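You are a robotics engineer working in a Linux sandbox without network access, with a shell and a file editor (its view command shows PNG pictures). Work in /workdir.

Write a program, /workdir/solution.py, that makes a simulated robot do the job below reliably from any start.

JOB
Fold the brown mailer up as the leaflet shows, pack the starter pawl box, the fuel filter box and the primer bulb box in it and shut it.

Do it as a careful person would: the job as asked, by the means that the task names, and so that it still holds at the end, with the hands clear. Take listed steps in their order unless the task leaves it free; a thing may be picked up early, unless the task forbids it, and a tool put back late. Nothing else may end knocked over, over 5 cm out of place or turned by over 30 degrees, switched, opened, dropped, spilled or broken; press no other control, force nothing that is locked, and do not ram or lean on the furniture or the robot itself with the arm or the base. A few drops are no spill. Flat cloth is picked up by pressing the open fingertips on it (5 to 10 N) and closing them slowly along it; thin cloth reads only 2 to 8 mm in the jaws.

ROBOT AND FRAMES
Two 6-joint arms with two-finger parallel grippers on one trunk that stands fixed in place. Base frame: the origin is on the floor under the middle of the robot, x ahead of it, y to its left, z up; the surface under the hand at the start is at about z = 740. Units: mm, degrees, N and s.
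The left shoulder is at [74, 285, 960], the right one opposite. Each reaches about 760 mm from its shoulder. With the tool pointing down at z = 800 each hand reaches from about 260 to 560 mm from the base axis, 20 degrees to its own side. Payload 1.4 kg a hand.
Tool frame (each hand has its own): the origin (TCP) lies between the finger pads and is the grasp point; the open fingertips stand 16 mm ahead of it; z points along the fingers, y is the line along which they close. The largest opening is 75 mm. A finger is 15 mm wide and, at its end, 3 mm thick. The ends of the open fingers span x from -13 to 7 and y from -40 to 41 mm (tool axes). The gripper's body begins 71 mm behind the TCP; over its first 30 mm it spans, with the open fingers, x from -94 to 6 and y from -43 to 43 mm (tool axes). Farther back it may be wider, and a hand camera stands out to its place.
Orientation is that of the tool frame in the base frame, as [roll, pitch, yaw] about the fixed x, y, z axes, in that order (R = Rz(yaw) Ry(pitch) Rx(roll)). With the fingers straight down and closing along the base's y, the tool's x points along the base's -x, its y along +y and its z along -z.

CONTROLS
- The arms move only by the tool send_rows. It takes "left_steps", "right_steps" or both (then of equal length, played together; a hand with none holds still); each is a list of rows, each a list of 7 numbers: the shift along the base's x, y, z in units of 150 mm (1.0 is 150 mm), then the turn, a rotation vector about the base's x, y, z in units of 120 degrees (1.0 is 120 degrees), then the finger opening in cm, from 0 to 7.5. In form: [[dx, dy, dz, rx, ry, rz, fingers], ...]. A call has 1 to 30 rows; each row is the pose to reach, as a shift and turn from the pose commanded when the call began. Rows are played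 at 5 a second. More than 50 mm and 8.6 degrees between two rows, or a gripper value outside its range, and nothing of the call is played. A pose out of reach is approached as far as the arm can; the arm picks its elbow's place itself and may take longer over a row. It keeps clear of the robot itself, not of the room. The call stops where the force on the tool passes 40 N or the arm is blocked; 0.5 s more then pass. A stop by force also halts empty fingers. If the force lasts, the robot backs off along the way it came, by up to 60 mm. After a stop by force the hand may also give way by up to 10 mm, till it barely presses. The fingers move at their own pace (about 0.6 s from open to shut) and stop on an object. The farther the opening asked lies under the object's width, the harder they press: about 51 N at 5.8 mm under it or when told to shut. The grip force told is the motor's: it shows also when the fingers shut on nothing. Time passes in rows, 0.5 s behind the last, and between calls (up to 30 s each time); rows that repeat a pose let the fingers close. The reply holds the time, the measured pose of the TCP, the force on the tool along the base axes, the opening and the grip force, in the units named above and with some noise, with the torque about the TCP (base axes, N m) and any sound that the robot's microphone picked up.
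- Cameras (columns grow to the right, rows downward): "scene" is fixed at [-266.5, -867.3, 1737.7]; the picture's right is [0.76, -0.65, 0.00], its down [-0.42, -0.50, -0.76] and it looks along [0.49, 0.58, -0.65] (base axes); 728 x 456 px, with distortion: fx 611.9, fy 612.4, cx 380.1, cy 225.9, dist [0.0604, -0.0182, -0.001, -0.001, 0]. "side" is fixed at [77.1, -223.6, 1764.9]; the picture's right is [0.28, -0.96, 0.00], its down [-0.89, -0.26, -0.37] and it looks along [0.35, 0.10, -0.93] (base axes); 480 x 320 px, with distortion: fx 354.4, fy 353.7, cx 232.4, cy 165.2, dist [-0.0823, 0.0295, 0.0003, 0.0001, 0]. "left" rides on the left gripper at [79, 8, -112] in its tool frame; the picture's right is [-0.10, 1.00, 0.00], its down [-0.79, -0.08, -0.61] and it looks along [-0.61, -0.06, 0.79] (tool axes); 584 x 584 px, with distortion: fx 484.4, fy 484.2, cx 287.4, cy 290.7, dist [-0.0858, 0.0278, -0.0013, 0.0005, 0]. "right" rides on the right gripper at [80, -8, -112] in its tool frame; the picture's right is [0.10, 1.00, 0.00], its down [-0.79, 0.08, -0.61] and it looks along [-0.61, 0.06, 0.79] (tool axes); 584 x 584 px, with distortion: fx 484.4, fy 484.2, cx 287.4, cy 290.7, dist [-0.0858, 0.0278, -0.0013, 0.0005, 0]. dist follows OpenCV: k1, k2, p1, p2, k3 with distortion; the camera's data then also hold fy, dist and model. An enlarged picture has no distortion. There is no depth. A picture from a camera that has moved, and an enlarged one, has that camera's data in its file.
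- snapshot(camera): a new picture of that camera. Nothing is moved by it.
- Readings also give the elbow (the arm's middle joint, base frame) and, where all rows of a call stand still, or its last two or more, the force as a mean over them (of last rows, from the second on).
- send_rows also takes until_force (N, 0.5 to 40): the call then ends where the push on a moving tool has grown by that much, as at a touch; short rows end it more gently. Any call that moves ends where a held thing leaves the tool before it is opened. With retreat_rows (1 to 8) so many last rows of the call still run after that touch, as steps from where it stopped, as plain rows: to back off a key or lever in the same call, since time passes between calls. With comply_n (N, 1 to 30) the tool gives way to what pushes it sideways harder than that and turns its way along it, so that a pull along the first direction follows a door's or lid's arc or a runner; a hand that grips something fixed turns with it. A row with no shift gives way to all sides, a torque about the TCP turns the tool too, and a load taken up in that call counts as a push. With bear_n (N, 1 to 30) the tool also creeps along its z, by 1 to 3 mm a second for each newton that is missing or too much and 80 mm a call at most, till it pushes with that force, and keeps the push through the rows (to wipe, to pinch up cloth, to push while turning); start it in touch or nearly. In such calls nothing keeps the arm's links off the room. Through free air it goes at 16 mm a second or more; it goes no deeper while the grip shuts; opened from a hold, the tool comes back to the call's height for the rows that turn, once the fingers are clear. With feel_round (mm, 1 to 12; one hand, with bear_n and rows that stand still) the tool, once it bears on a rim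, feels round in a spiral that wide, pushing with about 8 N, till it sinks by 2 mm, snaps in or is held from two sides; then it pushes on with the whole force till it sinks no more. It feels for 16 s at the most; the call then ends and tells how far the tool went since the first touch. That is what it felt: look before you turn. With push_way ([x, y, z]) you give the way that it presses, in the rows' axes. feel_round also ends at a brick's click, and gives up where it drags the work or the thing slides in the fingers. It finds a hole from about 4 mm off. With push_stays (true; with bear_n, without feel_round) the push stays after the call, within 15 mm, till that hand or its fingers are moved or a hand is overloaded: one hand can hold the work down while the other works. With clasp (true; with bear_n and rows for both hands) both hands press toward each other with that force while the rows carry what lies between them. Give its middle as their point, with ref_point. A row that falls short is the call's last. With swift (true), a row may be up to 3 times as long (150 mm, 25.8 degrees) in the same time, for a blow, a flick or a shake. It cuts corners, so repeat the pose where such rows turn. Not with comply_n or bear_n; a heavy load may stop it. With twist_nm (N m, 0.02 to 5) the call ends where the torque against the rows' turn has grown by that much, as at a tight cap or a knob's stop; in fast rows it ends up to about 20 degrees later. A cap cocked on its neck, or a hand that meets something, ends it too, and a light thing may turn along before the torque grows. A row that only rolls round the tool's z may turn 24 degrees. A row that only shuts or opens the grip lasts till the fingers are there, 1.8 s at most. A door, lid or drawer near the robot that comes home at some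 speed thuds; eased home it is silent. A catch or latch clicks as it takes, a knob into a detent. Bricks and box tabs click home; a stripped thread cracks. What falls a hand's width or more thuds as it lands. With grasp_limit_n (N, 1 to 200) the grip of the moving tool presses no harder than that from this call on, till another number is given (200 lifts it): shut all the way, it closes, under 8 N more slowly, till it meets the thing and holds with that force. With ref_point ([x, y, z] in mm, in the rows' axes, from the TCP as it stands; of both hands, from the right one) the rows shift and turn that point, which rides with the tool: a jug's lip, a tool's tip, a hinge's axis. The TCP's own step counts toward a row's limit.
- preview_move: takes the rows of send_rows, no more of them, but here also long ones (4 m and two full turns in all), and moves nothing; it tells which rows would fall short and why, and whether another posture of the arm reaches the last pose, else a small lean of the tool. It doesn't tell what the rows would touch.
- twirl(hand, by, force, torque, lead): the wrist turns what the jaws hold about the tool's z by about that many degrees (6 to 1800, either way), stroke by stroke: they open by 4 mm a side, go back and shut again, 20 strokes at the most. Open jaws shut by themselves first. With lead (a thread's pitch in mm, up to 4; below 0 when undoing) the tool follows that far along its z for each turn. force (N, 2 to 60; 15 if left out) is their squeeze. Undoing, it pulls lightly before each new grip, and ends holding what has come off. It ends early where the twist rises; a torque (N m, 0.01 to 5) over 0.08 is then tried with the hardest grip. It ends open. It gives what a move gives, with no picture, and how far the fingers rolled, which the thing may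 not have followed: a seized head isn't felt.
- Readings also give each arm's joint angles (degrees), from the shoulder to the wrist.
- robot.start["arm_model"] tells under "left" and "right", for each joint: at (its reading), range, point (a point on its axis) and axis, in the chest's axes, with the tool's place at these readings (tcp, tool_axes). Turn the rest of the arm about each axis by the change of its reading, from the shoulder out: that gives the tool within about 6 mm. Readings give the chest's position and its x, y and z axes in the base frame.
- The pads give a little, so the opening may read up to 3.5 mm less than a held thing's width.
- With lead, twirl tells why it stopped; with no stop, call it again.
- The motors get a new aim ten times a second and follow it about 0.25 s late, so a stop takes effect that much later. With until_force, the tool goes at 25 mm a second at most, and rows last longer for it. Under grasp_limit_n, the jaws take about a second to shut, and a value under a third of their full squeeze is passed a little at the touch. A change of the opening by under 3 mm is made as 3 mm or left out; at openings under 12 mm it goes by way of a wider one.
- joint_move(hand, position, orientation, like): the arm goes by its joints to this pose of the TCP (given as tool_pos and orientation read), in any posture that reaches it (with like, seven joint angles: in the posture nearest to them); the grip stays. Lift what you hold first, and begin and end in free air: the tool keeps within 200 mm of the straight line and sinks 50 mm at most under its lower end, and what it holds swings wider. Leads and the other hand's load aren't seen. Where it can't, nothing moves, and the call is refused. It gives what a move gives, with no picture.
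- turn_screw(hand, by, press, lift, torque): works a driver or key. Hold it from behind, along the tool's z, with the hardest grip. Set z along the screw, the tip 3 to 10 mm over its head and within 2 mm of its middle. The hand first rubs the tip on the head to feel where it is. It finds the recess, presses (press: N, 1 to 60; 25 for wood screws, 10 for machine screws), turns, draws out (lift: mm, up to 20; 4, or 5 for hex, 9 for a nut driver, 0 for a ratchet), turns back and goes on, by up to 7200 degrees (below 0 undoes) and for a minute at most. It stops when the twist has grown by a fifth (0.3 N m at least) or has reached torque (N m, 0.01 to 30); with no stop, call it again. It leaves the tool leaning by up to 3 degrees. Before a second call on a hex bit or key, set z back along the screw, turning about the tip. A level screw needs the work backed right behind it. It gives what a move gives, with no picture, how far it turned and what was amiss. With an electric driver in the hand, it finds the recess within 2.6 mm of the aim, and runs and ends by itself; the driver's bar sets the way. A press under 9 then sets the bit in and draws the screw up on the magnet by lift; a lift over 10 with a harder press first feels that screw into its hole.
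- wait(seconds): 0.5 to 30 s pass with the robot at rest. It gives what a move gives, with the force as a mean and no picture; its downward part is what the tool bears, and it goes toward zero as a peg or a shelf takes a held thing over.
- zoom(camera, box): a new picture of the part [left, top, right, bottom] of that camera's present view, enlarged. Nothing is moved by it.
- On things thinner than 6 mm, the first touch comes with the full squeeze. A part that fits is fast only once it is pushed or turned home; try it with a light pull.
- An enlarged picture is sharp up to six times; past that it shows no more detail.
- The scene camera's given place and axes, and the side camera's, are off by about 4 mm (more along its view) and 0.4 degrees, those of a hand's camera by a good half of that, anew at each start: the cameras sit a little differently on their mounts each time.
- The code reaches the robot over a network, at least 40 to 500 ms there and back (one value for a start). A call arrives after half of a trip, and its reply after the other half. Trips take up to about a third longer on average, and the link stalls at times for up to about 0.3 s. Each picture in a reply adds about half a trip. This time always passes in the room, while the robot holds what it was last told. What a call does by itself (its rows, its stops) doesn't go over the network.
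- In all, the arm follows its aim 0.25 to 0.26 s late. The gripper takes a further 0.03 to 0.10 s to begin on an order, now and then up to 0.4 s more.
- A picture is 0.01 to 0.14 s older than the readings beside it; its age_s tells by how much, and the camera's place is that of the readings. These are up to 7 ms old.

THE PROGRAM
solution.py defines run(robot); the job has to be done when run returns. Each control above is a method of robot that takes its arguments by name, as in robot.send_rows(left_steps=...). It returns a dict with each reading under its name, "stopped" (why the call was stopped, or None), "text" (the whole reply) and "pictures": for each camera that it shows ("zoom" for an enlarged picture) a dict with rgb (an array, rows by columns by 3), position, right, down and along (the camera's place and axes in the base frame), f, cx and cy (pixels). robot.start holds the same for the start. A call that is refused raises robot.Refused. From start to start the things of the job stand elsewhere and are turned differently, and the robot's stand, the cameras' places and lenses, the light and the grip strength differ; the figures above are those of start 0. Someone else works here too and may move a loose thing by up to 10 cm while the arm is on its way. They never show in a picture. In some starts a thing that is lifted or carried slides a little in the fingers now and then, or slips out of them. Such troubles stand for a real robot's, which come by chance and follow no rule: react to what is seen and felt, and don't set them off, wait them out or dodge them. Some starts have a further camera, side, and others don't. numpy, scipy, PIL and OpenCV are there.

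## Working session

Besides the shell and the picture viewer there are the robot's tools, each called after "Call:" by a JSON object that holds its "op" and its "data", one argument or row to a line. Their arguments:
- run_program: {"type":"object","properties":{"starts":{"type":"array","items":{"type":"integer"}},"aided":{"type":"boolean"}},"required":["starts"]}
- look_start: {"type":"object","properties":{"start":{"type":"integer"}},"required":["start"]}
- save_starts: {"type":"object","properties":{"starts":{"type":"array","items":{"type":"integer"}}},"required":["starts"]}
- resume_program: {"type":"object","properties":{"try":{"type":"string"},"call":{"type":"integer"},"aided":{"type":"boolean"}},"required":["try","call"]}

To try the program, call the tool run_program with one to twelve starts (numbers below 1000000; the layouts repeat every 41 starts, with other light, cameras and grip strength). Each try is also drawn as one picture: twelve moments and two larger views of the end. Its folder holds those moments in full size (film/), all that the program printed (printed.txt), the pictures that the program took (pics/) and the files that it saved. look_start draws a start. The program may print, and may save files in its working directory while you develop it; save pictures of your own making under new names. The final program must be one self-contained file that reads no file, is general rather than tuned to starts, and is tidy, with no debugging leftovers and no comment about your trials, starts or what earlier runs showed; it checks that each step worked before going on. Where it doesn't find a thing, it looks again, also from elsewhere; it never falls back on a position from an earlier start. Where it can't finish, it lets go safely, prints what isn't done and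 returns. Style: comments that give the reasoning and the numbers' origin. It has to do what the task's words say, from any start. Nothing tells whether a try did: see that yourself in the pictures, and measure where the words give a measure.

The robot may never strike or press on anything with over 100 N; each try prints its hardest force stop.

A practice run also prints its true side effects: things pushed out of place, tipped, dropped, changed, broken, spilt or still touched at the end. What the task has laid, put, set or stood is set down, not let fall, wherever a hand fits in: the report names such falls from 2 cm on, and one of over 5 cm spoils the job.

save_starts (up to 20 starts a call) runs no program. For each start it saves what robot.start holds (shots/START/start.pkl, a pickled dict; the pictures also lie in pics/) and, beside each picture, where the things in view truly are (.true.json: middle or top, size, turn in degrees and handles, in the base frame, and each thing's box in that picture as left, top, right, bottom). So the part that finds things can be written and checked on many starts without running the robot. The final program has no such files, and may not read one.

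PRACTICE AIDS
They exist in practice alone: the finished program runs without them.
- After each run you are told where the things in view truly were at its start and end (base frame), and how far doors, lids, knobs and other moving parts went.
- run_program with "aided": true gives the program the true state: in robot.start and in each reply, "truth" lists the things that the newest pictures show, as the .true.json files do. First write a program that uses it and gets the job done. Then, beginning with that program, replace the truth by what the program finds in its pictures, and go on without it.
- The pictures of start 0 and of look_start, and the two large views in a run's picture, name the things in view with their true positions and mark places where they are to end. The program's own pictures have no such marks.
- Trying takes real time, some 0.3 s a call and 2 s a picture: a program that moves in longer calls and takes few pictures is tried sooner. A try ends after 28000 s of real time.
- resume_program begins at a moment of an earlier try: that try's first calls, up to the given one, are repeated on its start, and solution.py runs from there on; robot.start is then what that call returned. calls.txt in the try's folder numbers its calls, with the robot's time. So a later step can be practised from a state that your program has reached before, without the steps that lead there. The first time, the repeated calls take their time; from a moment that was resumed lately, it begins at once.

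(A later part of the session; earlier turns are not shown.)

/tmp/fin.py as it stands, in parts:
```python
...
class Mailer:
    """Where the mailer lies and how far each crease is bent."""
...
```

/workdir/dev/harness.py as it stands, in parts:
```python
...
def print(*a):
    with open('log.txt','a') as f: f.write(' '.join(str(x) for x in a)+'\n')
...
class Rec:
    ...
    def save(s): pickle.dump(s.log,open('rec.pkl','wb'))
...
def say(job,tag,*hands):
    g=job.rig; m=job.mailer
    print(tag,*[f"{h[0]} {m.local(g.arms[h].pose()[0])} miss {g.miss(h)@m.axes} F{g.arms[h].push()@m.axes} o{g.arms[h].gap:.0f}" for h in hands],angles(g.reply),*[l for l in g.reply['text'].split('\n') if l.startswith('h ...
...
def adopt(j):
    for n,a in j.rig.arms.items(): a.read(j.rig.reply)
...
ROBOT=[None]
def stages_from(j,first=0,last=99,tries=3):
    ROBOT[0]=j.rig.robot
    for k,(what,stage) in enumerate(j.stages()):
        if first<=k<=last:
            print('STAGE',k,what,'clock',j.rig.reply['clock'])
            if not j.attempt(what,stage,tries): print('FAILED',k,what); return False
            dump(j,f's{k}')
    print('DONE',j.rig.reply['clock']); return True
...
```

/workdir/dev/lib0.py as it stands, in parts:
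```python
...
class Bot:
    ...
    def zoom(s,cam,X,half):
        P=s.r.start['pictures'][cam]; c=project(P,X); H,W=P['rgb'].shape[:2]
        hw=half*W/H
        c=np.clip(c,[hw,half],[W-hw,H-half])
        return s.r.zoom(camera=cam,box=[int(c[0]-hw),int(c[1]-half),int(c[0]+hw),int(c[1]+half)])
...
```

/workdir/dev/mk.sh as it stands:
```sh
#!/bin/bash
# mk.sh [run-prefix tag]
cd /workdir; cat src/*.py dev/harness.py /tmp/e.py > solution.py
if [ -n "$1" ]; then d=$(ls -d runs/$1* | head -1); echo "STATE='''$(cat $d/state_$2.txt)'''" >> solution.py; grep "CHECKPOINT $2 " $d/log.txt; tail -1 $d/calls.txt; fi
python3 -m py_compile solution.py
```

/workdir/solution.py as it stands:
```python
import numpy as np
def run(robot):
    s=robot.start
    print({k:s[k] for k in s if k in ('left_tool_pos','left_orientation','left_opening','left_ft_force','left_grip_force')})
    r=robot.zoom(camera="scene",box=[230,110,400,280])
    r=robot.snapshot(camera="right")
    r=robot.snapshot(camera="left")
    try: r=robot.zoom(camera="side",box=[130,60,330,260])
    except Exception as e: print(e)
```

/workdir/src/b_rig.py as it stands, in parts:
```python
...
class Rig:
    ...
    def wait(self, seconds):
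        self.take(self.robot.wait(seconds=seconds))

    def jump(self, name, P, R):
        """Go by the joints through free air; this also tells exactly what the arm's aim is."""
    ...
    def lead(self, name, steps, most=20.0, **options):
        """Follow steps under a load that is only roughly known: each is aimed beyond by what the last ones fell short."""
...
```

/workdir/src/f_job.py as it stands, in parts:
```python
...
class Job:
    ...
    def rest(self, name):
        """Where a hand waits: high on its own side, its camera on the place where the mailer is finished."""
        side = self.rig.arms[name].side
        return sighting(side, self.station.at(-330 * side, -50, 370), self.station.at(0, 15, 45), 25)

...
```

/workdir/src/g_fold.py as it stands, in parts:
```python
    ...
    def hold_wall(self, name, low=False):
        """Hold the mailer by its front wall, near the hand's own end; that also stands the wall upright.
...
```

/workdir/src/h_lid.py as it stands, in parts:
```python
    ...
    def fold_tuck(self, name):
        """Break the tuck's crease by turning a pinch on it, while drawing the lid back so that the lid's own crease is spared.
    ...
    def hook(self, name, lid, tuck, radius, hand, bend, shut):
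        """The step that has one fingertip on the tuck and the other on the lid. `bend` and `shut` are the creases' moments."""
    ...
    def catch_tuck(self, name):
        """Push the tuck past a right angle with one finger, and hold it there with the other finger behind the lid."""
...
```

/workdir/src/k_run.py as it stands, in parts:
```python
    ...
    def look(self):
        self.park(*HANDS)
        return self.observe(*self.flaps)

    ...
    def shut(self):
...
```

View /tmp/a.png

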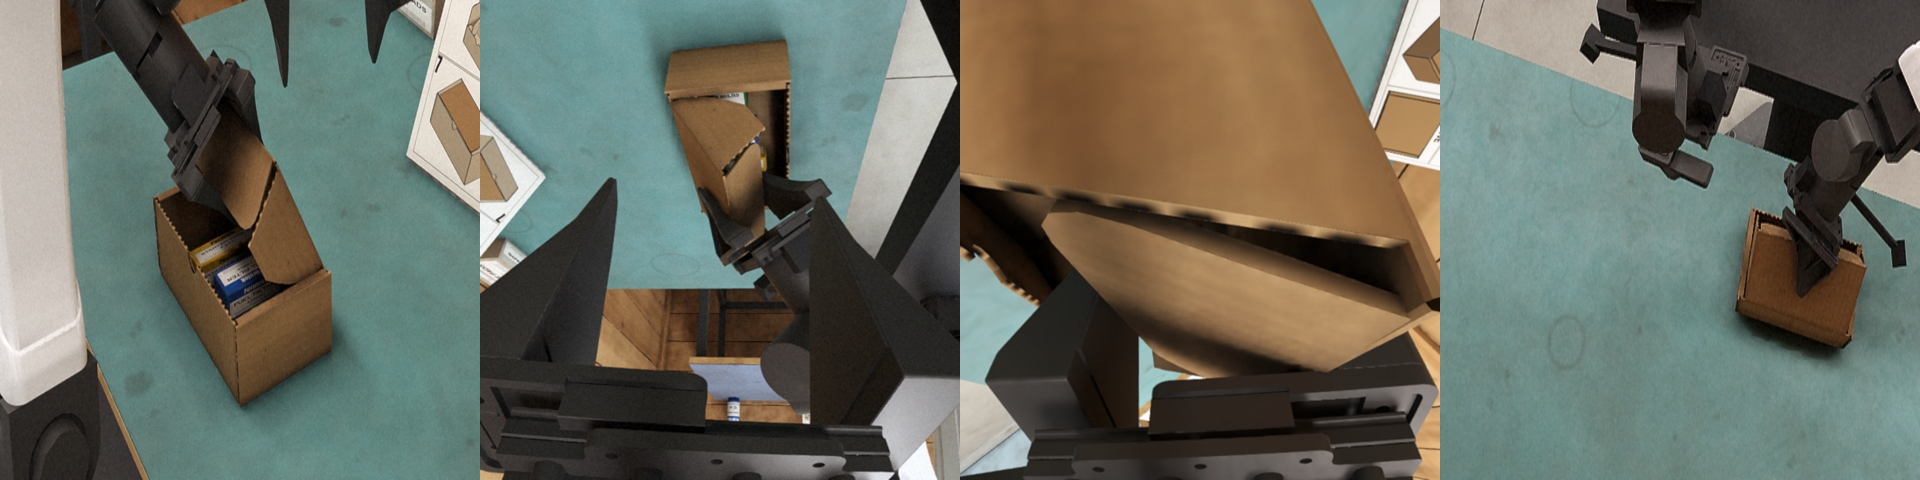

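```bash
cd /workdir; cat dev/harness.py; cat dev/lg.sh; sed -n 150,219p src/g_fold.py; cat src/c_card.py | head -70
```

```text
# ======== development harness
import pickle, base64, zlib, time
np.set_printoptions(precision=1, suppress=True, linewidth=200)
def print(*a):
    with open('log.txt','a') as f: f.write(' '.join(str(x) for x in a)+'\n')
def truth(r): return {t['name'].replace('brown mailer ','').replace('brown mailer','M'):t for t in r.get('truth',[])}
SHORT={'front wall':'F','back wall':'B','lid':'L','tuck flap':'T','right outer wall':'RO','right wall top':'RT','right inner wall':'RI','left outer wall':'LO','left wall top':'LT','left inner wall':'LI','right front ear':'RFe','right back ear':'RBe','left front ear':'LFe','left back ear':'LBe','right lid wing':'Rw','left lid wing':'Lw'}
def angles(r):
    t=truth(r); m=t.get('M',{})
    return f"M{[int(x) for x in m.get('centre',[])]} {m.get('yaw')} t{m.get('tilt')} "+' '.join(f"{SHORT[k]}={t[k]['now']:.1f}" for k in SHORT if k in t and abs(t[k]['now'])>0.4)
class Rec:
    def __init__(s,robot): s._r=robot; s.start=robot.start; s.Refused=robot.Refused; s.log=[('start',{},robot.start)]
    def __getattr__(s,n):
        if n.startswith('__'): raise AttributeError(n)
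        def f(**k):
            r=getattr(s._r,n)(**k); s.log.append((n,k,r)); return r
        return f
    def save(s): pickle.dump(s.log,open('rec.pkl','wb'))
def true_mailer(r,old=None):
    t=truth(r); m=t['M']; M=Mailer(*m['centre'][:2],m['yaw'],old and old.angles)
    for k,n in NAMES.items():
        if k in t: M.angles[n]=t[k]['now']
    return M
NAMES={'front wall':'front','back wall':'back','lid':'lid','tuck flap':'tuck','right outer wall':'outerR','right wall top':'topR','right inner wall':'innerR','left outer wall':'outerL','left wall top':'topL','left inner wall':'innerL','right front ear':'frontearR','right back ear':'backearR','left front ear':'frontearL','left back ear':'backearL','right lid wing':'wingR','left lid wing':'wingL'}
def dump(job,tag):
    r=job.rig.robot; job.rig.robot=None; rep=job.rig.reply; job.rig.reply=None; job.views=[]
    def flat(o):
        if isinstance(o,(Rig,Arm,ArmModel,Step,Mailer,Sample,Job,Stance,Box,Bench)): return {'__c':type(o).__name__,**{k:flat(v) for k,v in o.__dict__.items()}}
        if isinstance(o,dict): return {k:flat(v) for k,v in o.items()}
        if isinstance(o,(list,tuple)): return type(o)(flat(v) for v in o)
        return o
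    open(f'state_{tag}.txt','w').write(base64.b85encode(zlib.compress(pickle.dumps(flat(job)))).decode())
    job.rig.robot=r; job.rig.reply=rep; print('CHECKPOINT',tag,'clock',rep['clock'],'calls',len(r.log)-1)
def restore(robot,text):
    def un(o):
        if isinstance(o,dict) and '__c' in o:
            x=object.__new__(globals()[o['__c']]); x.__dict__.update({k:un(v) for k,v in o.items() if k!='__c'}); return x
        if isinstance(o,dict): return {k:un(v) for k,v in o.items()}
        if isinstance(o,(list,tuple)): return type(o)(un(v) for v in o)
        return o
    job=un(pickle.loads(zlib.decompress(base64.b85decode(text)))); fresh=Job(robot)
    for k,v in fresh.__dict__.items(): job.__dict__.setdefault(k,v)
    for k,v in fresh.rig.__dict__.items(): job.rig.__dict__.setdefault(k,v)
    for a in job.rig.arms.values(): a.step.push=np.r_[a.step.push,0,0,0][:6]; a.__dict__.setdefault('refused',[])
    job.rig.robot=robot; job.rig.reply=robot.start; return job
def say(job,tag,*hands):
    g=job.rig; m=job.mailer
    print(tag,*[f"{h[0]} {m.local(g.arms[h].pose()[0])} miss {g.miss(h)@m.axes} F{g.arms[h].push()@m.axes} o{g.arms[h].gap:.0f}" for h in hands],angles(g.reply),*[l for l in g.reply['text'].split('\n') if l.startswith('heard')])
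def peek(job,X,half=70,cam='scene'):
    v=View(PICS[cam]); c=v.project(X); H,W=v.rgb.shape[:2]; hw=half*W/H; c=np.clip(c,[hw,half],[W-hw,H-half])
    return job.rig.robot.zoom(camera=cam,box=[int(c[0]-hw),int(c[1]-half),int(c[0]+hw),int(c[1]+half)])
Job.note=lambda j,tag,*h: say(j,tag,*h)
FING=np.array([(0,2,-5,5),(-6,4,-22,10),(-8,9,-45,14),(-32,10,-52,13),(-10,13,-70,16),(-45,13,-70,16),(-80,13,-76,14)],float)
BODY=np.array([(-10,30,-92,17),(-10,-30,-92,17),(-78,30,-92,17),(-78,-30,-92,17),(-44,25,-95,21),(-44,-25,-95,21),(-82,0,-112,16),(-44,0,-125,30),(-44,0,-160,30),(20,2,-138,6),(50,5,-138,6),(86,8,-137,16)],float)
def balls(side,q,op):
    P,R,pts,ax=chain(side,q)
    b=np.vstack([(FING+[0,op/2,0,0])*[1,s,1,1] for s in(1,-1)]+[BODY*[1,side,1,1]])
    return np.vstack([P+b[:,:3]@R.T,pts[4],pts[4]+68*ax[4],pts[3],(pts[3]+pts[4])/2]),np.r_[b[:,3],36,33,42,36]
def armgap(ql,ol,qr,orr,fingers=True):
    c1,r1=balls(1,ql,ol); c2,r2=balls(-1,qr,orr); D=np.linalg.norm(c1[:,None]-c2,axis=2)-r1[:,None]-r2
    if not fingers: D[:14,:14]=999; D[[0,1,7,8]]=999; D[:,[0,1,7,8]]=999
    return D.min()
def posed(name,P,R,op,push=(0,0,0),finger=0):
    a=Arm(name); a.model=ArmModel(a.side,np.zeros(23)); q=inverse(a.side,np.asarray(P,float)-finger*op/2*R[:,1],R)
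    return None if q is None else (q,q+a.load(q,np.asarray(push,float))*(1/STIFFNESS+ArmModel(1).flex),op)
def report(l,r):
    if l is None or r is None: return 'unreachable'
    return f"margin {margin(l[0]):.0f}/{margin(l[1]):.0f} {margin(r[0]):.0f}/{margin(r[1]):.0f} body {body_clearance(1,l[1]):.0f} {body_clearance(-1,r[1]):.0f} gap real {armgap(l[0],l[2],r[0],r[2]):.0f} cmd {armgap(l[1],l[2],r[1],r[2],False):.0f}"
PICS={}
def run(robot):
    robot=Rec(robot)
    try:
        if 'STATE' in globals():
            j=restore(robot,STATE); PICS['scene']=robot.snapshot(camera='scene')['pictures']['scene']
        else: j=Job(robot); PICS['scene']=robot.start['pictures']['scene']
        Rig.note=lambda g,tag,*h: say(j,tag,*h)
        experiment(robot,j,j.rig,j.mailer)
    except Exception:
        import traceback; print(traceback.format_exc()[-900:]); print(robot.log[-1][2]['text'][:400])
    for n,k,r in robot.log:
        r.pop('pictures',None) if n!='start' else None
    pickle.dump(OBS,open('obs.pkl','wb'))
    robot.save()
def look(j,tag='',cam='side'):
    j.rig.robot.snapshot(camera=cam); j.rig.take(j.rig.robot.wait(seconds=.5)); j.mailer=true_mailer(j.rig.reply,j.mailer); say(j,tag)
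def adopt(j):
    for n,a in j.rig.arms.items(): a.read(j.rig.reply)
Job.log=lambda j,*a: print(*[np.round(x,1) if isinstance(x,(float,list,np.ndarray)) else x for x in a])

OBS=[]
_fit_mailer=fit_mailer
def fit_mailer(evidence,mailer,flaps):
    t0=time.process_time(); log=ROBOT[0].log; T={}
    for n,k,r in log[-len(evidence):]: T.update(truth(r))
    tr={n:T[k]['now'] for k,n in NAMES.items() if k in T}; tp=[*T['M']['centre'][:2],T['M']['yaw']] if 'M' in T else None
    OBS.append(dict(call=len(log)-1,prior=(mailer.place(),dict(mailer.angles)),flaps=flaps,truth=(tp,tr),ev=[(e.view.C,e.view.R,e.view.K,e.view.dist,zlib.compress((e.known+e.inside).astype(np.uint8).tobytes())) for e in evidence]))
    m=_fit_mailer(evidence,mailer,flaps)
    d=lambda a,b: np.r_[a[0]-b[0],a[1]-b[1],wrap(a[2]-b[2])]
    print('OBS',len(log)-1,f't{log[-1][2].get("clock",0):.0f}',np.r_[m.x,m.y,wrap(m.yaw)],'moved',d(m.place(),mailer.place()),'err',d(m.place(),tp) if tp else None,f'fit {mismatch(evidence,m)/max(1,sum(e.inside.sum() for e in evidence)):.3f} cpu {time.process_time()-t0:.1f}',*[f'{f} {m.angles[f]:.0f}/{tr.get(f,np.nan):.0f}' for f in PANELS if f in flaps or abs(m.angles[f]-tr.get(f,m.angles[f]))>12])
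    return m
ROBOT=[None]
def stages_from(j,first=0,last=99,tries=3):
    ROBOT[0]=j.rig.robot
    for k,(what,stage) in enumerate(j.stages()):
        if first<=k<=last:
            print('STAGE',k,what,'clock',j.rig.reply['clock'])
            if not j.attempt(what,stage,tries): print('FAILED',k,what); return False
            dump(j,f's{k}')
    print('DONE',j.rig.reply['clock']); return True
def _attempt(self, what, stage, tries=4):
    for k in range(tries):
        try:
            if k: self.recover()
            stage(); return True
        except Trouble as trouble: print(f"While {what}: {trouble}.")
        except Exception:
            import traceback; print(f"While {what}: BUG",traceback.format_exc()[-900:])
    return False
Job.attempt=_attempt
#!/bin/bash
# lg.sh run start from-pattern count [drop-keys]
grep -v "^travel" $(ls -d /workdir/runs/$1_start$2)/log.txt | grep -A$4 -m1 -E "$3" | sed -E 's/\[ +/[/g; s/  +/ /g; s/, 74[12]\]/]/; s/ t0//; s/ (RT|RI|Rw|Lw|LT|LI|RO|LO|T|L|LBe|RBe)=-?[01]\.[0-9]//g' | sed -E "s/ (${5:-zz})=[-0-9.]+//g" | cut -c1-${6:-190}

    def pinch_pose(self, mailer, aside, camera):
        """Fingertips astride the standing front wall, 28 mm down from its top."""
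        crease = Crease(mailer, "front", aside)
        angle = min(90, mailer.angles["front"])
        return crease.polar(35, angle), leaning(crease.out, 90 - angle, camera * crease.along)

    def carry(self, stages):
        """Take the mailer by its front wall and slide it through the stages, as far as one hold allows."""
        rig = self.rig

        def merit(choice):
            name, eases = choice[0], []
            for stage in stages:
                P, R = self.pinch_pose(stage, *choice[1:])
                ease = self.ease(name, [(P, R), (P + 60 * UP, R)])
                if ease < 6 or stage.way(0, -1)[1] * rig.arms[name].side < -.75:
                    break
                eases.append(ease)
            return len(eases), min(eases, default=0)

        choice = max(((name, aside, camera) for name in HANDS for aside in (-45, 45) for camera in (-1, 1)), key=merit)
        name, count = choice[0], merit(choice)[0]
        if count < 2:
            raise Trouble("the front wall is out of reach")
        poses = [self.pinch_pose(stage, *choice[1:]) for stage in stages[:count]]
        P, R = poses[0]
        self.travel(name, Step(P + 50 * UP, R, 40))
        self.confirm(name)
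        rig.move(**{name: Step(P)})
        rig.settle(name)
        rig.move(**{name: Step(opening=0)}, grasp_limit_n=25, pause=4)
        self.note(f'pinched {choice} {count}/{len(stages)}', name)
        rig.move(**{name: [Step(P + 3 * UP, R) for P, R in poses]}, speed=18)
        rig.settle(name)
        self.note('carried', name)
        self.mailer = stages[count - 1]
        rig.move(**{name: Step(opening=30)}, pause=1)
        rig.move(**{name: Step(poses[-1][0] + 60 * UP)})
        self.park(name)

    def lift_off(self, name):
        P = self.rig.arms[name].step.P
        self.rig.move(**{name: [Step(P), Step(P + 100 * UP)]})

    def let_go(self, name, opening=OPEN):
        step = self.rig.arms[name].step
        self.rig.move(**{name: [Step(step.P), Step(opening=opening), Step(), Step(), Step(step.P - 70 * step.R[:, 2])]})

    def hold_wall(self, name, low=False):
        """Hold the mailer by its front wall, near the hand's own end; that also stands the wall upright.

        A low hand leans far out and leaves the room over the mailer to the other one.
        """
        rig, m, s = self.rig, self.mailer, -self.rig.arms[name].side
        aside, up, lean, force = (58, 48, 48, 9) if low else (65, 32, 22, 15)
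        P, R = m.at(s * aside, -56.5, up), leaning(m.way(s, 0), lean, m.way(s, 0))
        astride = P + m.way(0, -up * cosd(m.angles["front"]))
        self.travel(name, Step(astride - 60 * R[:, 2], R, 30 if low else 44))
        self.confirm(name)
        rig.move(**{name: [Step(astride), Step(P)]})
        rig.move(**{name: Step(opening=0)}, grasp_limit_n=50, pause=3)
        self.note(f'pinched {rig.arms[name].gap}', name)
        if not .8 < rig.arms[name].gap < 5:
            raise Trouble("the front wall was not where it had been seen")
        rig.move(**{name: Step(push=-force * UP)}, speed=14)
        self.note('holding', name)
        m.angles["front"] = 90
        m.x, m.y = m.at(0, rig.miss(name) @ m.way(0, 1))[:2]



# ---------------------------------------------------------------- the mailer's shape

# Mailer frame: origin under the middle of the floor panel, u to the right, v to the back, z up. Outlines and creases
# were measured in pictures of the flat blank. Each entry: parent, a point of the crease, the way the panel extends
# from it, and its outline.
THICK = 3.0
MID = THICK / 2


def mirrored(half):
    return half + [(-u, v) for u, v in half[::-1] if u]


def panel_table():
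    table = {
        "floor": (None, (0, 0), (0, 0), [(98.3, -56.6), (98.3, 56.6), (-98.3, 56.6), (-98.3, -56.6)]),
        "front": ("floor", (0, -56.5), (0, -1),
                  mirrored([(0, -108.5), (5.3, -110), (9.2, -113.8), (10.7, -119.2), (95.1, -119.2), (95.1, -56.6)])),
        "back": ("floor", (0, 56.5), (0, 1), mirrored([(95.1, 56.6), (95.1, 119.6)])),
        "lid": ("back", (0, 119.6), (0, 1), mirrored([(87.6, 119.6), (87.6, 229.2)])),
        "tuck": ("lid", (0, 229.2), (0, 1),
                 mirrored([(82.5, 229.2), (82.5, 264.2), (81.2, 272.2), (76.3, 279.4), (68.8, 284.1), (61.3, 285.5)])),
    }
    for s, tag in ((1, "R"), (-1, "L")):
        def add(name, parent, crease, outline):
            points = [(s * u, v) for u, v in outline]
            table[name + tag] = (parent, (s * crease, 0), (s, 0), points if s > 0 else points[::-1])

        ear = [(95.1, 59.8), (143.3, 59.8), (146.8, 63.6), (146.8, 101.2), (122.2, 115.2), (95.1, 117.5)]
        inner = [(168.2, -53.4), (228.7, -50.7), (228.7, -40.5), (231.4, -38.6), (231.4, -20.4), (228.7, -18.6)]
        add("outer", "floor", 98.3, [(98.3, -56.8), (103.3, -57.7), (161.2, -57.7), (161.2, 57.7), (103.3, 57.7), (98.3, 56.8)])
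        add("top", "outer" + tag, 161.2, [(161.2, -53.7), (168.2, -53.4), (168.2, 53.4), (161.2, 53.7)])
        add("inner", "top" + tag, 168.2, inner + [(u, -v) for u, v in inner[::-1]])
        add("backear", "back", 94.9, ear)
        add("frontear", "front", 94.9, [(u, -v) for u, v in ear[::-1]])
        add("wing", "lid", 87.0, [(87.6, 122.2), (95.3, 123.3), (105.3, 127.7), (114.5, 134.2), (123.1, 142.8), (132, 154.4),
                                  (140.8, 168.7), (140.8, 203.2), (87.6, 222.2)])
    return table


def panel_points(outline, spacing):
    """Points along a panel's border and all over it, on its middle plane."""
    outline = np.array(outline, np.float32)
    border = [np.linspace(a, b, int(np.linalg.norm(b - a) / spacing) + 2) for a, b in zip(outline, np.roll(outline, -1, 0))]
    grid = np.mgrid[-235:235:spacing, -120:290:spacing].reshape(2, -1).T
    points = np.vstack(border + [p for p in grid if cv2.pointPolygonTest(outline, tuple(map(float, p)), False) > 0])
    return np.c_[points, np.full(len(points), MID)]


PANELS = panel_table()
PANEL_POINTS = {name: panel_points(panel[3], 8) for name, panel in PANELS.items()}
PANEL_FACES = {name: np.array([[(u, v, z) for u, v in panel[3]] for z in (0, THICK)]) for name, panel in PANELS.items()}


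class Mailer:
    """Where the mailer lies and how far each crease is bent."""

    def __init__(self, x, y, yaw, angles=None):
        self.x, self.y, self.yaw = x, y, yaw
        self.angles = dict.fromkeys(PANELS, 0.0) | (angles or {})
        self.axes = turn(UP, yaw)

    def place(self):
        return np.array([self.x, self.y, self.yaw])

    def bent(self, **angles):
        return Mailer(*self.place(), self.angles | angles)
```

```bash
cd /workdir; grep -l "hooked" runs/*/log.txt | wc -l; for f in $(grep -l "^hooked" runs/*/log.txt | tail -24); do echo "$f $(grep -m1 -A10 '^hooked' $f | grep -E '^(hooked|lead)' | python3 -c "
import sys,re
o=[]
for i,l in enumerate(sys.stdin):
    g=lambda k:(re.search(' '+k+r'=([-0-9.]+)',l) or [0,'-'])[1]
    m=re.search(r'M\[(\d+)',l)
    if i==0:o.append('w '+g('Lw')+'/'+g('Rw'))
    o.append((m[1] if m else '')+':'+g('L').split('.')[0])
print(' '.join(o))")"; done
cat > /tmp/e.py <<'E'
def experiment(robot,j,g,m):
    ROBOT[0]=robot; stages_from(j,0,0,4)
E
dev/mk.sh
```

```text
62
runs/091_start89/log.txt w 88.4/87.8 389:5 389:13 388:23 388:37 388:46 388:56 394:66 399:71 383:78 383:79
runs/091_start90/log.txt w 89.6/86.1 397:2 397:12 396:24 395:34 393:45 392:54 391:54 391:59 378:70 376:78
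runs/091_start91/log.txt w 88.8/89.3 381:4 381:11 376:19 376:26 376:38 376:50 377:57 384:64 371:81 368:85
runs/095_start61/log.txt w 88.5/88.2 377:4 377:11 376:20 376:31 375:43 375:57 382:63 383:67 365:78 364:79
runs/095_start63/log.txt w 87.6/86.4 375:5 375:11 374:19 373:29 373:40 373:49 374:60 375:67 368:78 363:82
runs/095_start67/log.txt w 87.1/87.4 392:5 391:13 390:21 389:31 388:40 388:52 392:63 396:68 385:77 383:81
runs/095_start69/log.txt w 88.1/88.0 377:5 377:13 377:24 376:35 376:44 376:57 383:65 387:68 372:81 370:82
runs/095_start92/log.txt w 88.0/87.6 389:4 389:13 385:22 384:32 384:39 384:51 386:59 386:65 377:72 374:79
runs/095_start93/log.txt w 87.4/87.3 409:5 409:14 404:22 403:34 402:41 402:52 405:62 406:67 398:73 394:77
runs/095_start94/log.txt w 88.3/88.2 383:3 383:11 382:20 382:33 382:49 386:59 399:62 404:68 380:85 380:86
runs/097_start62/log.txt w 87.1/87.1 394:5 394:12 393:21 392:31 391:44 395:62 401:69 410:73 393:80 392:82
runs/097_start64/log.txt w 88.8/87.5 394:7 394:14 390:23 390:27 390:39 391:48 391:60 394:67 385:77 380:83
runs/097_start65/log.txt w 87.7/87.4 390:5 389:13 389:23 387:33 387:43 389:56 391:65 397:67 380:78 379:80
runs/097_start66/log.txt w 89.7/87.5 395:6 395:13 394:22 393:34 393:45 393:57 397:68 403:71 388:79 387:80
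runs/097_start68/log.txt w 87.1/87.0 387:7 387:13 387:23 385:32 385:43 385:57 385:66 391:68 379:75 378:76
runs/097_start70/log.txt w 88.8/87.1 395:5 395:11 394:22 393:33 393:44 393:54 398:65 402:70 386:80 386:81
runs/097_start95/log.txt w 89.4/89.5 399:6 399:13 398:25 397:38 397:46 398:57 401:66 410:68 391:77 391:78
runs/097_start96/log.txt w 89.5/89.3 400:5 399:12 398:22 397:36 397:47 403:60 408:67 414:70 397:76 396:77
runs/097_start97/log.txt w 88.6/88.0 384:4 384:12 383:23 383:35 383:47 383:57 385:66 395:69 377:80 376:81
runs/097_start98/log.txt w 87.5/89.3 395:5 395:14 391:22 391:30 390:41 390:54 394:61 396:65 386:77 382:82
runs/099_start30/log.txt w 88.2/90.1 392:5 392:13 391:23 391:34 387:44 387:53 387:62 391:65 384:66 381:75
runs/099_start40/log.txt w 88.3/88.1 393:5 393:11 392:20 392:32 392:49 392:58 409:69 415:75 394:83 393:84
runs/106_start146/log.txt w 87.2/89.5 402:6 402:12 401:21 401:33 400:47 401:58 410:69 419:72 402:80 401:81
runs/106_start150/log.txt w 86.8/89.1 399:4 399:12 397:19 394:28 393:38 393:50 397:56 397:61 387:70 385:80
```

Call:
{"op": "run_program", "data": {
  "starts": [109],
  "aided": true
}}

```text
start 109: the program ran to its end; ended at 93 s after 53 calls; force stops 0; side effects: none; picture: runs/121_start109/film.png
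truly, at the start (base frame, mm): brown mailer middle [454.0, -288.0, 741.0], turned 66.0 degrees; starter pawl box middle [329.0, 135.0, 751.0], turned -26.0 degrees; brown mailer inside top [451.0, -287.0, 743.0], turned 66.0 degrees; fuel filter box middle [461.0, 219.0, 752.0], turned -126.0 degrees; primer bulb box middle [577.0, -501.0, 750.0], turned 122.0 degrees; brown mailer left back ear middle [327.0, -364.0, 741.0], turned to 0.0 degrees (shut 90.0, open 0.0); brown mailer left lid wing middle [250.0, -319.0, 741.0], turned to 0.0 degrees (shut 90.0, open 0.0); brown mailer back wall middle [374.0, -253.0, 741.0], turned to -0.0 degrees (shut 90.0, open 0.0); brown mailer lid middle [295.0, -219.0, 741.0], turned to -0.0 degrees (shut 90.0, open 0.0); brown mailer left outer wall middle [402.0, -408.0, 741.0], turned to -0.0 degrees (shut 90.0, open 0.0); brown mailer left wall top middle [388.0, -440.0, 741.0], turned to 0.0 degrees (shut 90.0, open 0.0); brown mailer right lid wing middle [338.0, -117.0, 741.0], turned to 0.0 degrees (shut 90.0, open 0.0); brown mailer left inner wall middle [375.0, -471.0, 741.0], turned to 0.0 degrees (shut 90.0, open 0.0); brown mailer tuck flap middle [219.0, -185.0, 741.0], turned to -0.0 degrees (shut 90.0, open 0.0); brown mailer left front ear middle [486.0, -433.0, 741.0], turned to -0.0 degrees (shut 90.0, open 0.0); brown mailer right back ear middle [423.0, -144.0, 741.0], turned to 0.0 degrees (shut 90.0, open 0.0)
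truly, at the end (base frame, mm): brown mailer middle [454.0, -288.0, 741.0], turned 66.0 degrees; starter pawl box middle [329.0, 135.0, 751.0], turned -26.0 degrees; brown mailer inside top [451.0, -287.0, 743.0], turned 66.0 degrees; fuel filter box middle [461.0, 219.0, 752.0], turned -126.0 degrees; primer bulb box middle [577.0, -501.0, 750.0], turned 122.0 degrees; brown mailer back wall middle [374.0, -253.0, 741.0], turned to -0.0 degrees (shut 90.0, open 0.0); brown mailer lid middle [295.0, -219.0, 741.0], turned to -0.0 degrees (shut 90.0, open 0.0); brown mailer right back ear middle [423.0, -144.0, 741.0], turned to 0.0 degrees (shut 90.0, open 0.0); brown mailer right lid wing middle [338.0, -117.0, 741.0], turned to 0.0 degrees (shut 90.0, open 0.0); brown mailer right outer wall middle [506.0, -169.0, 741.0], turned to -0.0 degrees (shut 90.0, open 0.0); brown mailer tuck flap middle [219.0, -185.0, 741.0], turned to -0.0 degrees (shut 90.0, open 0.0); brown mailer left back ear middle [327.0, -364.0, 741.0], turned to 0.0 degrees (shut 90.0, open 0.0); brown mailer left lid wing middle [250.0, -319.0, 741.0], turned to 0.0 degrees (shut 90.0, open 0.0); brown mailer right wall top middle [520.0, -137.0, 741.0], turned to 0.0 degrees (shut 90.0, open 0.0); brown mailer left outer wall middle [402.0, -408.0, 741.0], turned to -0.0 degrees (shut 90.0, open 0.0); brown mailer front wall middle [535.0, -324.0, 741.0], turned to 0.0 degrees (shut 90.0, open 0.0)
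truly, parts that move: brown mailer left back ear turns from 90 (shut) to 0 (open) degrees: 0 at the start, 0 to 0 on the way, 0 at the end; brown mailer left lid wing turns from 90 (shut) to 0 (open) degrees: 0 at the start, 0 to 0 on the way, 0 at the end; brown mailer back wall turns from 90 (shut) to 0 (open) degrees: -0 at the start, -0 to -0 on the way, -0 at the end; brown mailer lid turns from 90 (shut) to 0 (open) degrees: -0 at the start, -0 to -0 on the way, -0 at the end; brown mailer left outer wall turns from 90 (shut) to 0 (open) degrees: -0 at the start, -0 to -0 on the way, -0 at the end; brown mailer left wall top turns from 90 (shut) to 0 (open) degrees: 0 at the start, 0 to 0 on the way, 0 at the end; brown mailer right lid wing turns from 90 (shut) to 0 (open) degrees: 0 at the start, 0 to 0 on the way, 0 at the end; brown mailer left inner wall turns from 90 (shut) to 0 (open) degrees: 0 at the start, 0 to 0 on the way, 0 at the end
```

```bash
cd /workdir; cat > /tmp/e.py <<'E'
def experiment(robot,j,g,m):
    ROBOT[0]=robot; adopt(j)
    for n,a in g.arms.items():
        a.opening=75; r=j.rest(n); g.jump(n,r.P+5*UP,r.R)
    A=dict(front=90,back=90,lid=0,tuck=0,wingL=88,wingR=88)
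    for t in 'LR': A.update({'outer'+t:90,'top'+t:90,'inner'+t:90,'frontear'+t:90,'backear'+t:90})
    j.boxes={}
    j.mailer=Mailer(398,0,-90,A); j.flaps=("back","lid","tuck"); j.look()
    def note(tag,*h):
        say(j,tag,*h)
        if tag.startswith('lead'): robot.zoom(camera='right',box=[200,30,400,230])
    g.note=note
    j.shut()
E
dev/mk.sh 121_start109 s0
```

```text
CHECKPOINT s0 clock 92.8 calls 53
53 92.8 s send_rows
```

Call:
{"op": "resume_program", "data": {
  "try": "119_start109",
  "call": 507,
  "aided": true
}}

```text
start 109: the program ran to its end; ended at 946 s after 55 calls; force stops 0; side effects: order flap is still touched; picture: runs/122_start109/film.png
truly, at the start (base frame, mm): brown mailer middle [454.0, -288.0, 741.0], turned 66.0 degrees; starter pawl box middle [329.0, 135.0, 751.0], turned -26.0 degrees; brown mailer inside top [451.0, -287.0, 743.0], turned 66.0 degrees; fuel filter box middle [461.0, 219.0, 752.0], turned -126.0 degrees; primer bulb box middle [577.0, -501.0, 750.0], turned 122.0 degrees; brown mailer left back ear middle [327.0, -364.0, 741.0], turned to 0.0 degrees (shut 90.0, open 0.0); brown mailer left lid wing middle [250.0, -319.0, 741.0], turned to 0.0 degrees (shut 90.0, open 0.0); brown mailer back wall middle [374.0, -253.0, 741.0], turned to -0.0 degrees (shut 90.0, open 0.0); brown mailer lid middle [295.0, -219.0, 741.0], turned to -0.0 degrees (shut 90.0, open 0.0); brown mailer left outer wall middle [402.0, -408.0, 741.0], turned to -0.0 degrees (shut 90.0, open 0.0); brown mailer left wall top middle [388.0, -440.0, 741.0], turned to 0.0 degrees (shut 90.0, open 0.0); brown mailer right lid wing middle [338.0, -117.0, 741.0], turned to 0.0 degrees (shut 90.0, open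 0.0); brown mailer left inner wall middle [375.0, -471.0, 741.0], turned to 0.0 degrees (shut 90.0, open 0.0); brown mailer tuck flap middle [219.0, -185.0, 741.0], turned to -0.0 degrees (shut 90.0, open 0.0); brown mailer left front ear middle [486.0, -433.0, 741.0], turned to -0.0 degrees (shut 90.0, open 0.0); brown mailer right back ear middle [423.0, -144.0, 741.0], turned to 0.0 degrees (shut 90.0, open 0.0)
truly, at the end (base frame, mm): brown mailer middle [333.0, 23.0, 746.0], turned -103.0 degrees; starter pawl box middle [359.0, 76.0, 758.0], turned -13.0 degrees; brown mailer inside top [337.0, 22.0, 747.0], turned -103.0 degrees; fuel filter box middle [355.0, 26.0, 758.0], turned 167.0 degrees; primer bulb box middle [346.0, -36.0, 756.0], turned 167.0 degrees; brown mailer tuck flap middle [353.0, 19.0, 919.0], turned to 68.1 degrees (shut 90.0, open 0.0); brown mailer lid middle [387.0, 11.0, 859.0], turned to 14.1 degrees (shut 90.0, open 0.0); brown mailer right lid wing middle [345.0, -69.0, 856.0], turned to 88.9 degrees (shut 90.0, open 0.0); brown mailer left lid wing middle [384.0, 102.0, 856.0], turned to 87.7 degrees (shut 90.0, open 0.0); brown mailer right wall top middle [317.0, -71.0, 809.0], turned to 89.2 degrees (shut 90.0, open 0.0); brown mailer back wall middle [391.0, 10.0, 773.0], turned to 88.8 degrees (shut 90.0, open 0.0); brown mailer left wall top middle [359.0, 115.0, 809.0], turned to 93.5 degrees (shut 90.0, open 0.0); brown mailer front wall middle [281.0, 35.0, 782.0], turned to 90.3 degrees (shut 90.0, open 0.0); brown mailer right inner wall middle [315.0, -66.0, 778.0], turned to 90.1 degrees (shut 90.0, open 0.0); brown mailer right outer wall middle [314.0, -73.0, 778.0], turned to 89.6 degrees (shut 90.0, open 0.0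); brown mailer right back ear middle [346.0, -77.0, 774.0], turned to 89.5 degrees (shut 90.0, open 0.0)
truly, parts that move: brown mailer left back ear turns from 90 (shut) to 0 (open) degrees: 0 at the start, -27 to 157.4 on the way, 89.5 at the end; brown mailer left lid wing turns from 90 (shut) to 0 (open) degrees: 0 at the start, 0 to 168.1 on the way, 87.7 at the end; brown mailer back wall turns from 90 (shut) to 0 (open) degrees: -0 at the start, -0.1 to 147.3 on the way, 88.8 at the end; brown mailer lid turns from 90 (shut) to 0 (open) degrees: -0 at the start, -17 to 42.9 on the way, 14.1 at the end; brown mailer left outer wall turns from 90 (shut) to 0 (open) degrees: -0 at the start, -0 to 90.4 on the way, 89.6 at the end; brown mailer left wall top turns from 90 (shut) to 0 (open) degrees: 0 at the start, 0 to 99.3 on the way, 93.5 at the end; brown mailer right lid wing turns from 90 (shut) to 0 (open) degrees: 0 at the start, 0 to 168.3 on the way, 88.9 at the end; brown mailer left inner wall turns from 90 (shut) to 0 (open) degrees: 0 at the start, 0 to 110.5 on the way, 85.9 at the end
```

```bash
cd /workdir; dev/lg.sh 122 109 OBS 45 "RO|LO|RT|LBe|RBe|RFe|LFe|F|RI|B" 200; python3 - <<'E'
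from PIL import Image, ImageDraw
import glob,os
fs=sorted(glob.glob('runs/122_start109/pics/*zoom.png'))
im=Image.new('RGB',(5*380,2*380))
for i,f in enumerate(fs[:10]):
    a=Image.open(f).resize((380,380))
    im.paste(a,(i%5*380,i//5*380))
im.save('/tmp/a.png')
E
```

```text
OBS 5 [393. 4.2 -90.1] moved [-5. 4.2 -0.1] err [-2. 1.2 0.9] fit 0.033 cpu 0.3 back 90/nan lid -1/-1 tuck -2/-1
OBS 7 [393.1 2.5 -89.9] moved [0.1 -1.7 0.2] err [-1.9 -0.5 1.1] fit 0.009 cpu 0.1
pinched 2.4 r [59.3 -55.9 47.2] miss [1.3 0.6 -0.8] F[-1.2 0.3 -1.1] o2 M[396, 3] -91.0 LI=85.8 Rw=89.0
holding r [58.4 -53.9 48.6] miss [0.4 2.6 0.6] F[-1.3 0.6 -10.1] o2 M[396, 3] -91.0 LI=85.8 Rw=89.0
pinched l [-31.1 61.5 204.5] miss [-1.1 0.1 0.4] F[0. 0. 0.] o2 M[396, 3] -91.0 L=-2.8 T=3.7 Rw=89.0 Lw=87.7
turn 15 l [-32.1 47.8 203.5] miss [-2.1 -0.9 0.3] F[2.5 4.5 -2.7] o2 r [58.6 -55.5 48.5] miss [0.6 3.6 0.5] F[-1.4 -1.5 -10. ] o2 M[397, 3] -91.0 T=15.5 Rw=89.0 Lw=87.7
turn 30 l [-31.9 42.3 199.7] miss [-1.9 0.8 -0.5] F[3.1 6.3 -3. ] o2 r [58.7 -55.6 48.5] miss [0.7 3.5 0.5] F[-1.3 -2.1 -9.7] o2 M[397, 3] -91.0 T=31.2 Rw=89.0 Lw=87.7
turn 50 l [-30.7 39.3 192.4] miss [-0.7 0. -1. ] F[0.7 4.2 0.4] o2 r [58.8 -55.7 48.5] miss [0.8 3.4 0.5] F[-1.3 -2.3 -10.3] o2 M[397, 2] -91.0 T=52.8 Rw=89.0 Lw=87.7
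turn 70 l [-30.8 49.6 181.8] miss [-0.8 0.4 -0.7] F[-3.6 -2.1 2.1] o2 r [58.8 -55.3 48.8] miss [0.8 3.8 0.8] F[-1.2 -3.4 -10.9] o2 M[397, 2] -91.0 L=-6.8 T=79.7 Rw=89.0 Lw=87.7
turn 83 l [-30. 72.2 169.2] miss [0. 0.9 0.8] F[-1.1 1.7 -0.2] o2 r [58.8 -55.4 48.7] miss [0.8 3.8 0.7] F[-1.1 -4. -10.4] o2 M[397, 2] -91.0 L=-17.0 T=103.8 LT=93.5 Rw=89.0 Lw=87.7
turn 65 l [-30.6 46.2 185.5] miss [-0.6 -2.2 0.3] F[1.4 2.1 -0.7] o2 r [58.3 -56.6 48.6] miss [0.3 2.5 0.6] F[-0.7 0. -9.2] o2 M[397, 2] -91.0 L=-6.1 T=73.8 Rw=89.0 Lw=87.7
turn 53 l [-31.3 38.1 192. ] miss [-1.3 -0.2 -0.1] F[0.5 0.5 -0.5] o2 r [58.2 -56.9 48.5] miss [0.2 2.2 0.5] F[-0.6 0.3 -9.1] o2 M[397, 3] -91.0 L=-2.4 T=57.0 Rw=89.0 Lw=87.7
released l [-29. -1.6 222.7] miss [1. 0. 0.5] F[-0.6 -0.8 0.1] o30 M[397, 3] -91.0 L=-2.4 T=51.8 Rw=89.0 Lw=87.7
push 54 l [3.2 66.5 202. ] miss [-2.1 -1.9 -3.4] F[0.1 0. 0. ] o75 M[397, 3] -91.0 T=57.0 Rw=89.0 Lw=87.7
push 68 l [3.4 46.7 190. ] miss [-1.9 -5.8 -3.8] F[-0. 0. -0.1] o75 M[397, 3] -91.0 L=5.9 T=66.1 Rw=89.0 Lw=87.7
push 82 l [3.5 37.7 177.1] miss [-1.8 -5.8 -4.2] F[-0. 0.5 -1.8] o75 M[397, 3] -91.0 L=9.2 T=81.0 Rw=89.0 Lw=87.7
push 96 l [3.2 38.2 166.6] miss [-2.1 -5.5 -4.2] F[0.2 1.2 -2.7] o75 M[397, 3] -91.0 L=9.4 T=96.0 Rw=89.0 Lw=87.7
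push 110 l [2.2 49.3 162. ] miss [-3.1 -2.1 -1. ] F[0.9 2.2 -3.6] o75 M[397, 3] -91.0 L=4.9 T=111.2 Rw=89.0 Lw=87.7
hooked l [2. 27.9 146.4] miss [-3.3 -1.5 -8.9] F[0.1 0.9 -2.7] o42 M[397, 3] -91.0 L=5.1 T=125.9 Rw=89.0 Lw=87.7
lead [0. 0. 0.] l [2.4 16. 143.9] miss [-2.9 -0.5 -4.6] F[0.6 -0.3 -3.1] o42 M[397, 3] -91.0 L=12.1 T=121.7 LT=93.5 LI=85.9 Rw=89.0 Lw=87.7
lead [0.4 -2. 3.2] l [1.7 1.7 136.4] miss [-5.6 -3.5 -4.2] F[-0. -1.2 -2.2] o45 M[390, 3] -91.0 L=17.8 T=121.7 LT=93.5 LI=85.9 Rw=89.0 Lw=87.7
lead [2.6 -4.5 3.9] l [1.1 -6.6 123.5] miss [-8.7 -5.3 -4.7] F[0.3 -0.9 -3. ] o46 M[380, 4] -91.0 L=19.8 T=131.3 LT=93.5 LI=85.9 Rw=89.0 Lw=87.6
lead [4.5 -7.4 4.4] l [2.6 -4.9 106.7] miss [-10.1 2.3 -8.5] F[-0.1 -1.2 -2.3] o49 M[377, 3] -91.0 L=18.0 T=134.6 LT=93.5 LI=85.9 Rw=89.0 Lw=87.6
lead [-0.3 -9.3 7.3] l [4.2 -8.5 99.3] miss [-10.4 10.8 -5.4] F[0.8 -0.5 -3.4] o49 M[370, 3] -91.0 L=15.6 T=126.1 LT=93.5 LI=85.9 Rw=89.0 Lw=87.6
lead [-7.7 -10.1 6. ] l [5.6 -14.8 93.9] miss [-9.8 17.4 3.7] F[0.2 -1. -1.3] o46 M[365, 2] -91.0 L=22.8 T=127.2 LT=93.5 LI=85.9 Rw=89.0 Lw=87.6
lead [-14.5 -9.9 -0.8] l [7.5 -14.9 88.7] miss [-7.6 26.8 16.7] F[3. 2.5 -6.8] o46 M[367, 0] -90.0 L=29.7 T=126.2 LT=93.5 LI=85.9 Rw=89.0 Lw=87.6
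lead [-16.9 -6.1 -8.7] l [12.5 -13.6 97. ] miss [1.1 38.4 30.2] F[5.2 -1.1 -12.2] o54 M[368, 0] -90.0 L=19.2 T=94.4 LT=93.5 LI=85.9 Rw=89.0 Lw=87.6
lead [-16.1 -0.5 -11.9] l [14.6 -10.4 104.4] miss [8.8 45.4 36.4] F[3.2 -3.1 -8.8] o62 M[368, 0] -90.0 L=8.2 T=92.3 LT=93.5 LI=85.9 Rw=89.0 Lw=87.6
lead [-15.5 2.6 -12.3] l [16.8 -5.9 107.8] miss [14. 55.5 37.3] F[1.7 -4.5 -6.7] o75 M[368, 0, 748] -91.0 t6 L=9.0 T=92.2 LT=93.5 LI=85.9 Rw=89.0 Lw=87.6
press 6 l [15.8 7.1 104.9] miss [10.5 53.7 31.2] F[1.4 -3.8 -7.6] o75 M[371, 0, 758] -91.0 t18 L=19.7 T=92.3 LT=93.5 LI=85.9 Rw=89.0 Lw=87.6
press 14 l [16.1 13.6 97.3] miss [10.8 60.3 23.6] F[0.3 -4.2 -12.4] o75 M[374, 1, 768] -92.0 t29 L=33.0 T=92.0 LT=93.5 LI=85.9 Rw=89.0 Lw=87.6
Traceback (most recent call last):
 File "solution.py", line 2435, in run
 experiment(robot,j,j.rig,j.mailer)
 ~~~~~~~~~~^^^^^^^^^^^^^^^^^^^^^^^^
 File "solution.py", line 2490, in experiment
 j.shut()
 ~~~~~~^^
 File "solution.py", line 2302, in shut
 self.close_lid("left")
 ~~~~~~~~~~~~~~^^^^^^^^
 File "solution.py", line 1914, in close_lid
 self.press_lid(name)
 ~~~~~~~~~~~~~~^^^^^^
 File "solution.py", line 1933, in press_lid
 raise Trouble("the lid does not go right down")
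```

View /tmp/a.png

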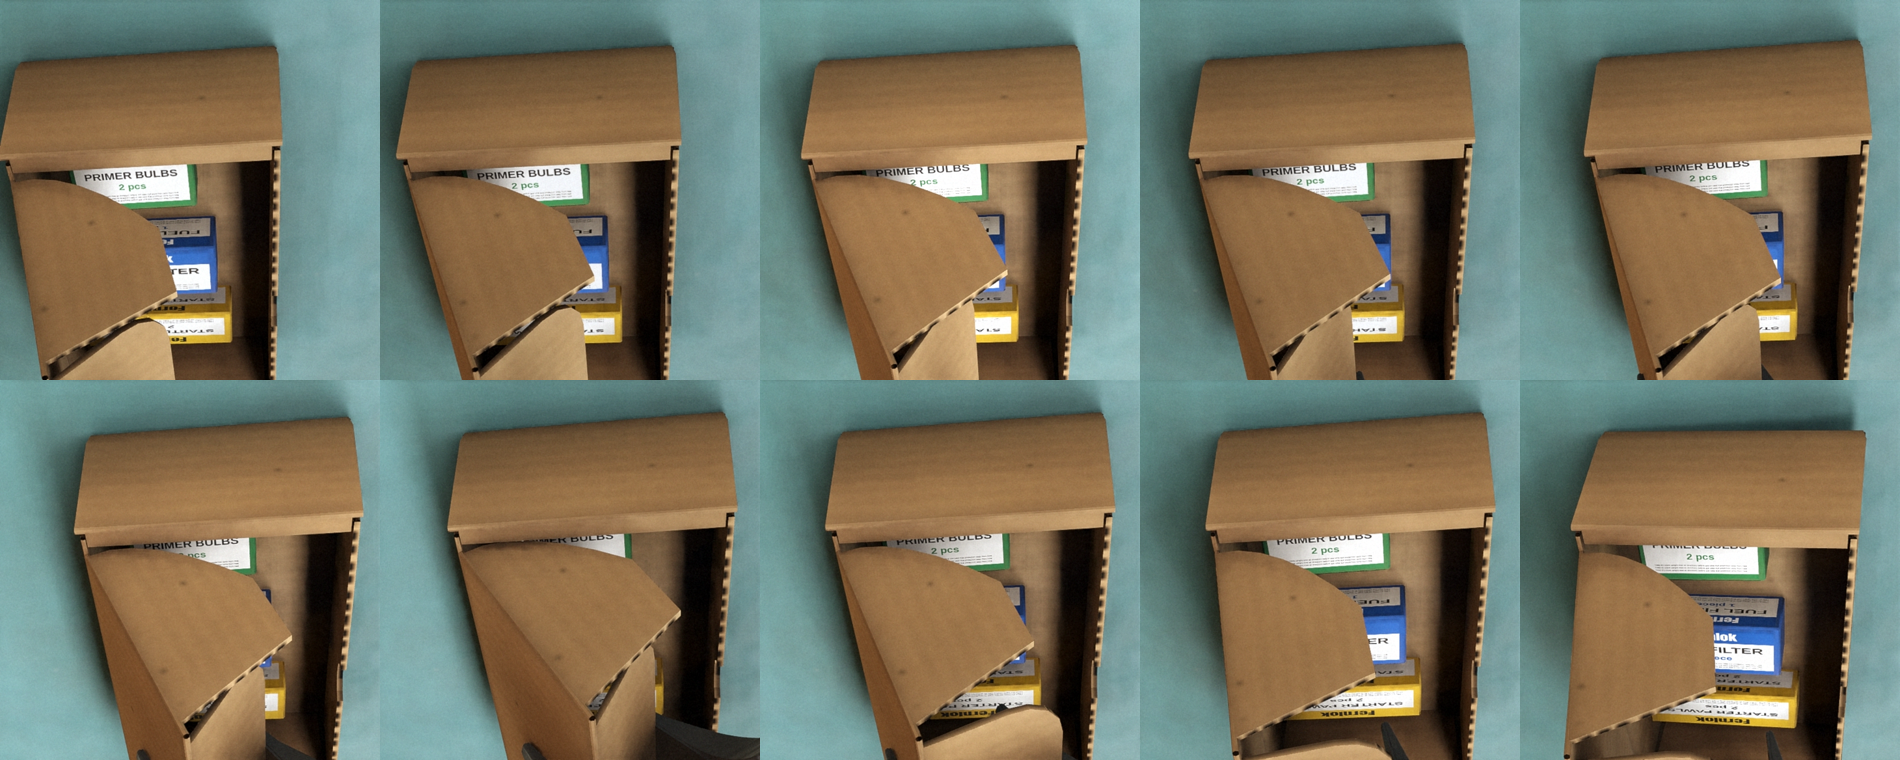

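```bash
cd /workdir; cat > /tmp/e.py <<'E'
def experiment(robot,j,g,m):
    ROBOT[0]=robot; adopt(j)
    for n,a in g.arms.items():
        a.opening=75; r=j.rest(n); g.jump(n,r.P+5*UP,r.R)
    A=dict(front=90,back=90,lid=0,tuck=0,wingL=88,wingR=88)
    for t in 'LR': A.update({'outer'+t:90,'top'+t:90,'inner'+t:90,'frontear'+t:90,'backear'+t:90})
    j.boxes={}
    j.mailer=Mailer(398,0,-90,A); j.flaps=("back","lid","tuck"); j.look()
    def note(tag,*h):
        robot.zoom(camera='scene',box=[240,120,370,250]); g.wait(.5)
        say(j,tag,'left','right')
    g.note=note
    j.hold_wall("right", True); j.fold_tuck("left"); j.catch_tuck("left")
    name='left'; self=j; rig=g
    steps = [self.hook(name, lid, tuck, radius, hand, 170, shut) for lid, tuck, radius, hand, shut in (
            (14, 114, 43, 0, 280), (24, 114, 42, 0, 370), (34, 114, 41, 0, 380), (40,114,40,2,370),(45, 114, 39, 4, 360),(50,114,38,9,345),
            (56, 114, 38, 14, 330))]
    rig.lead(name, steps, speed=14)
E
dev/mk.sh 121_start109 s0
```

```text
CHECKPOINT s0 clock 92.8 calls 53
53 92.8 s send_rows
```

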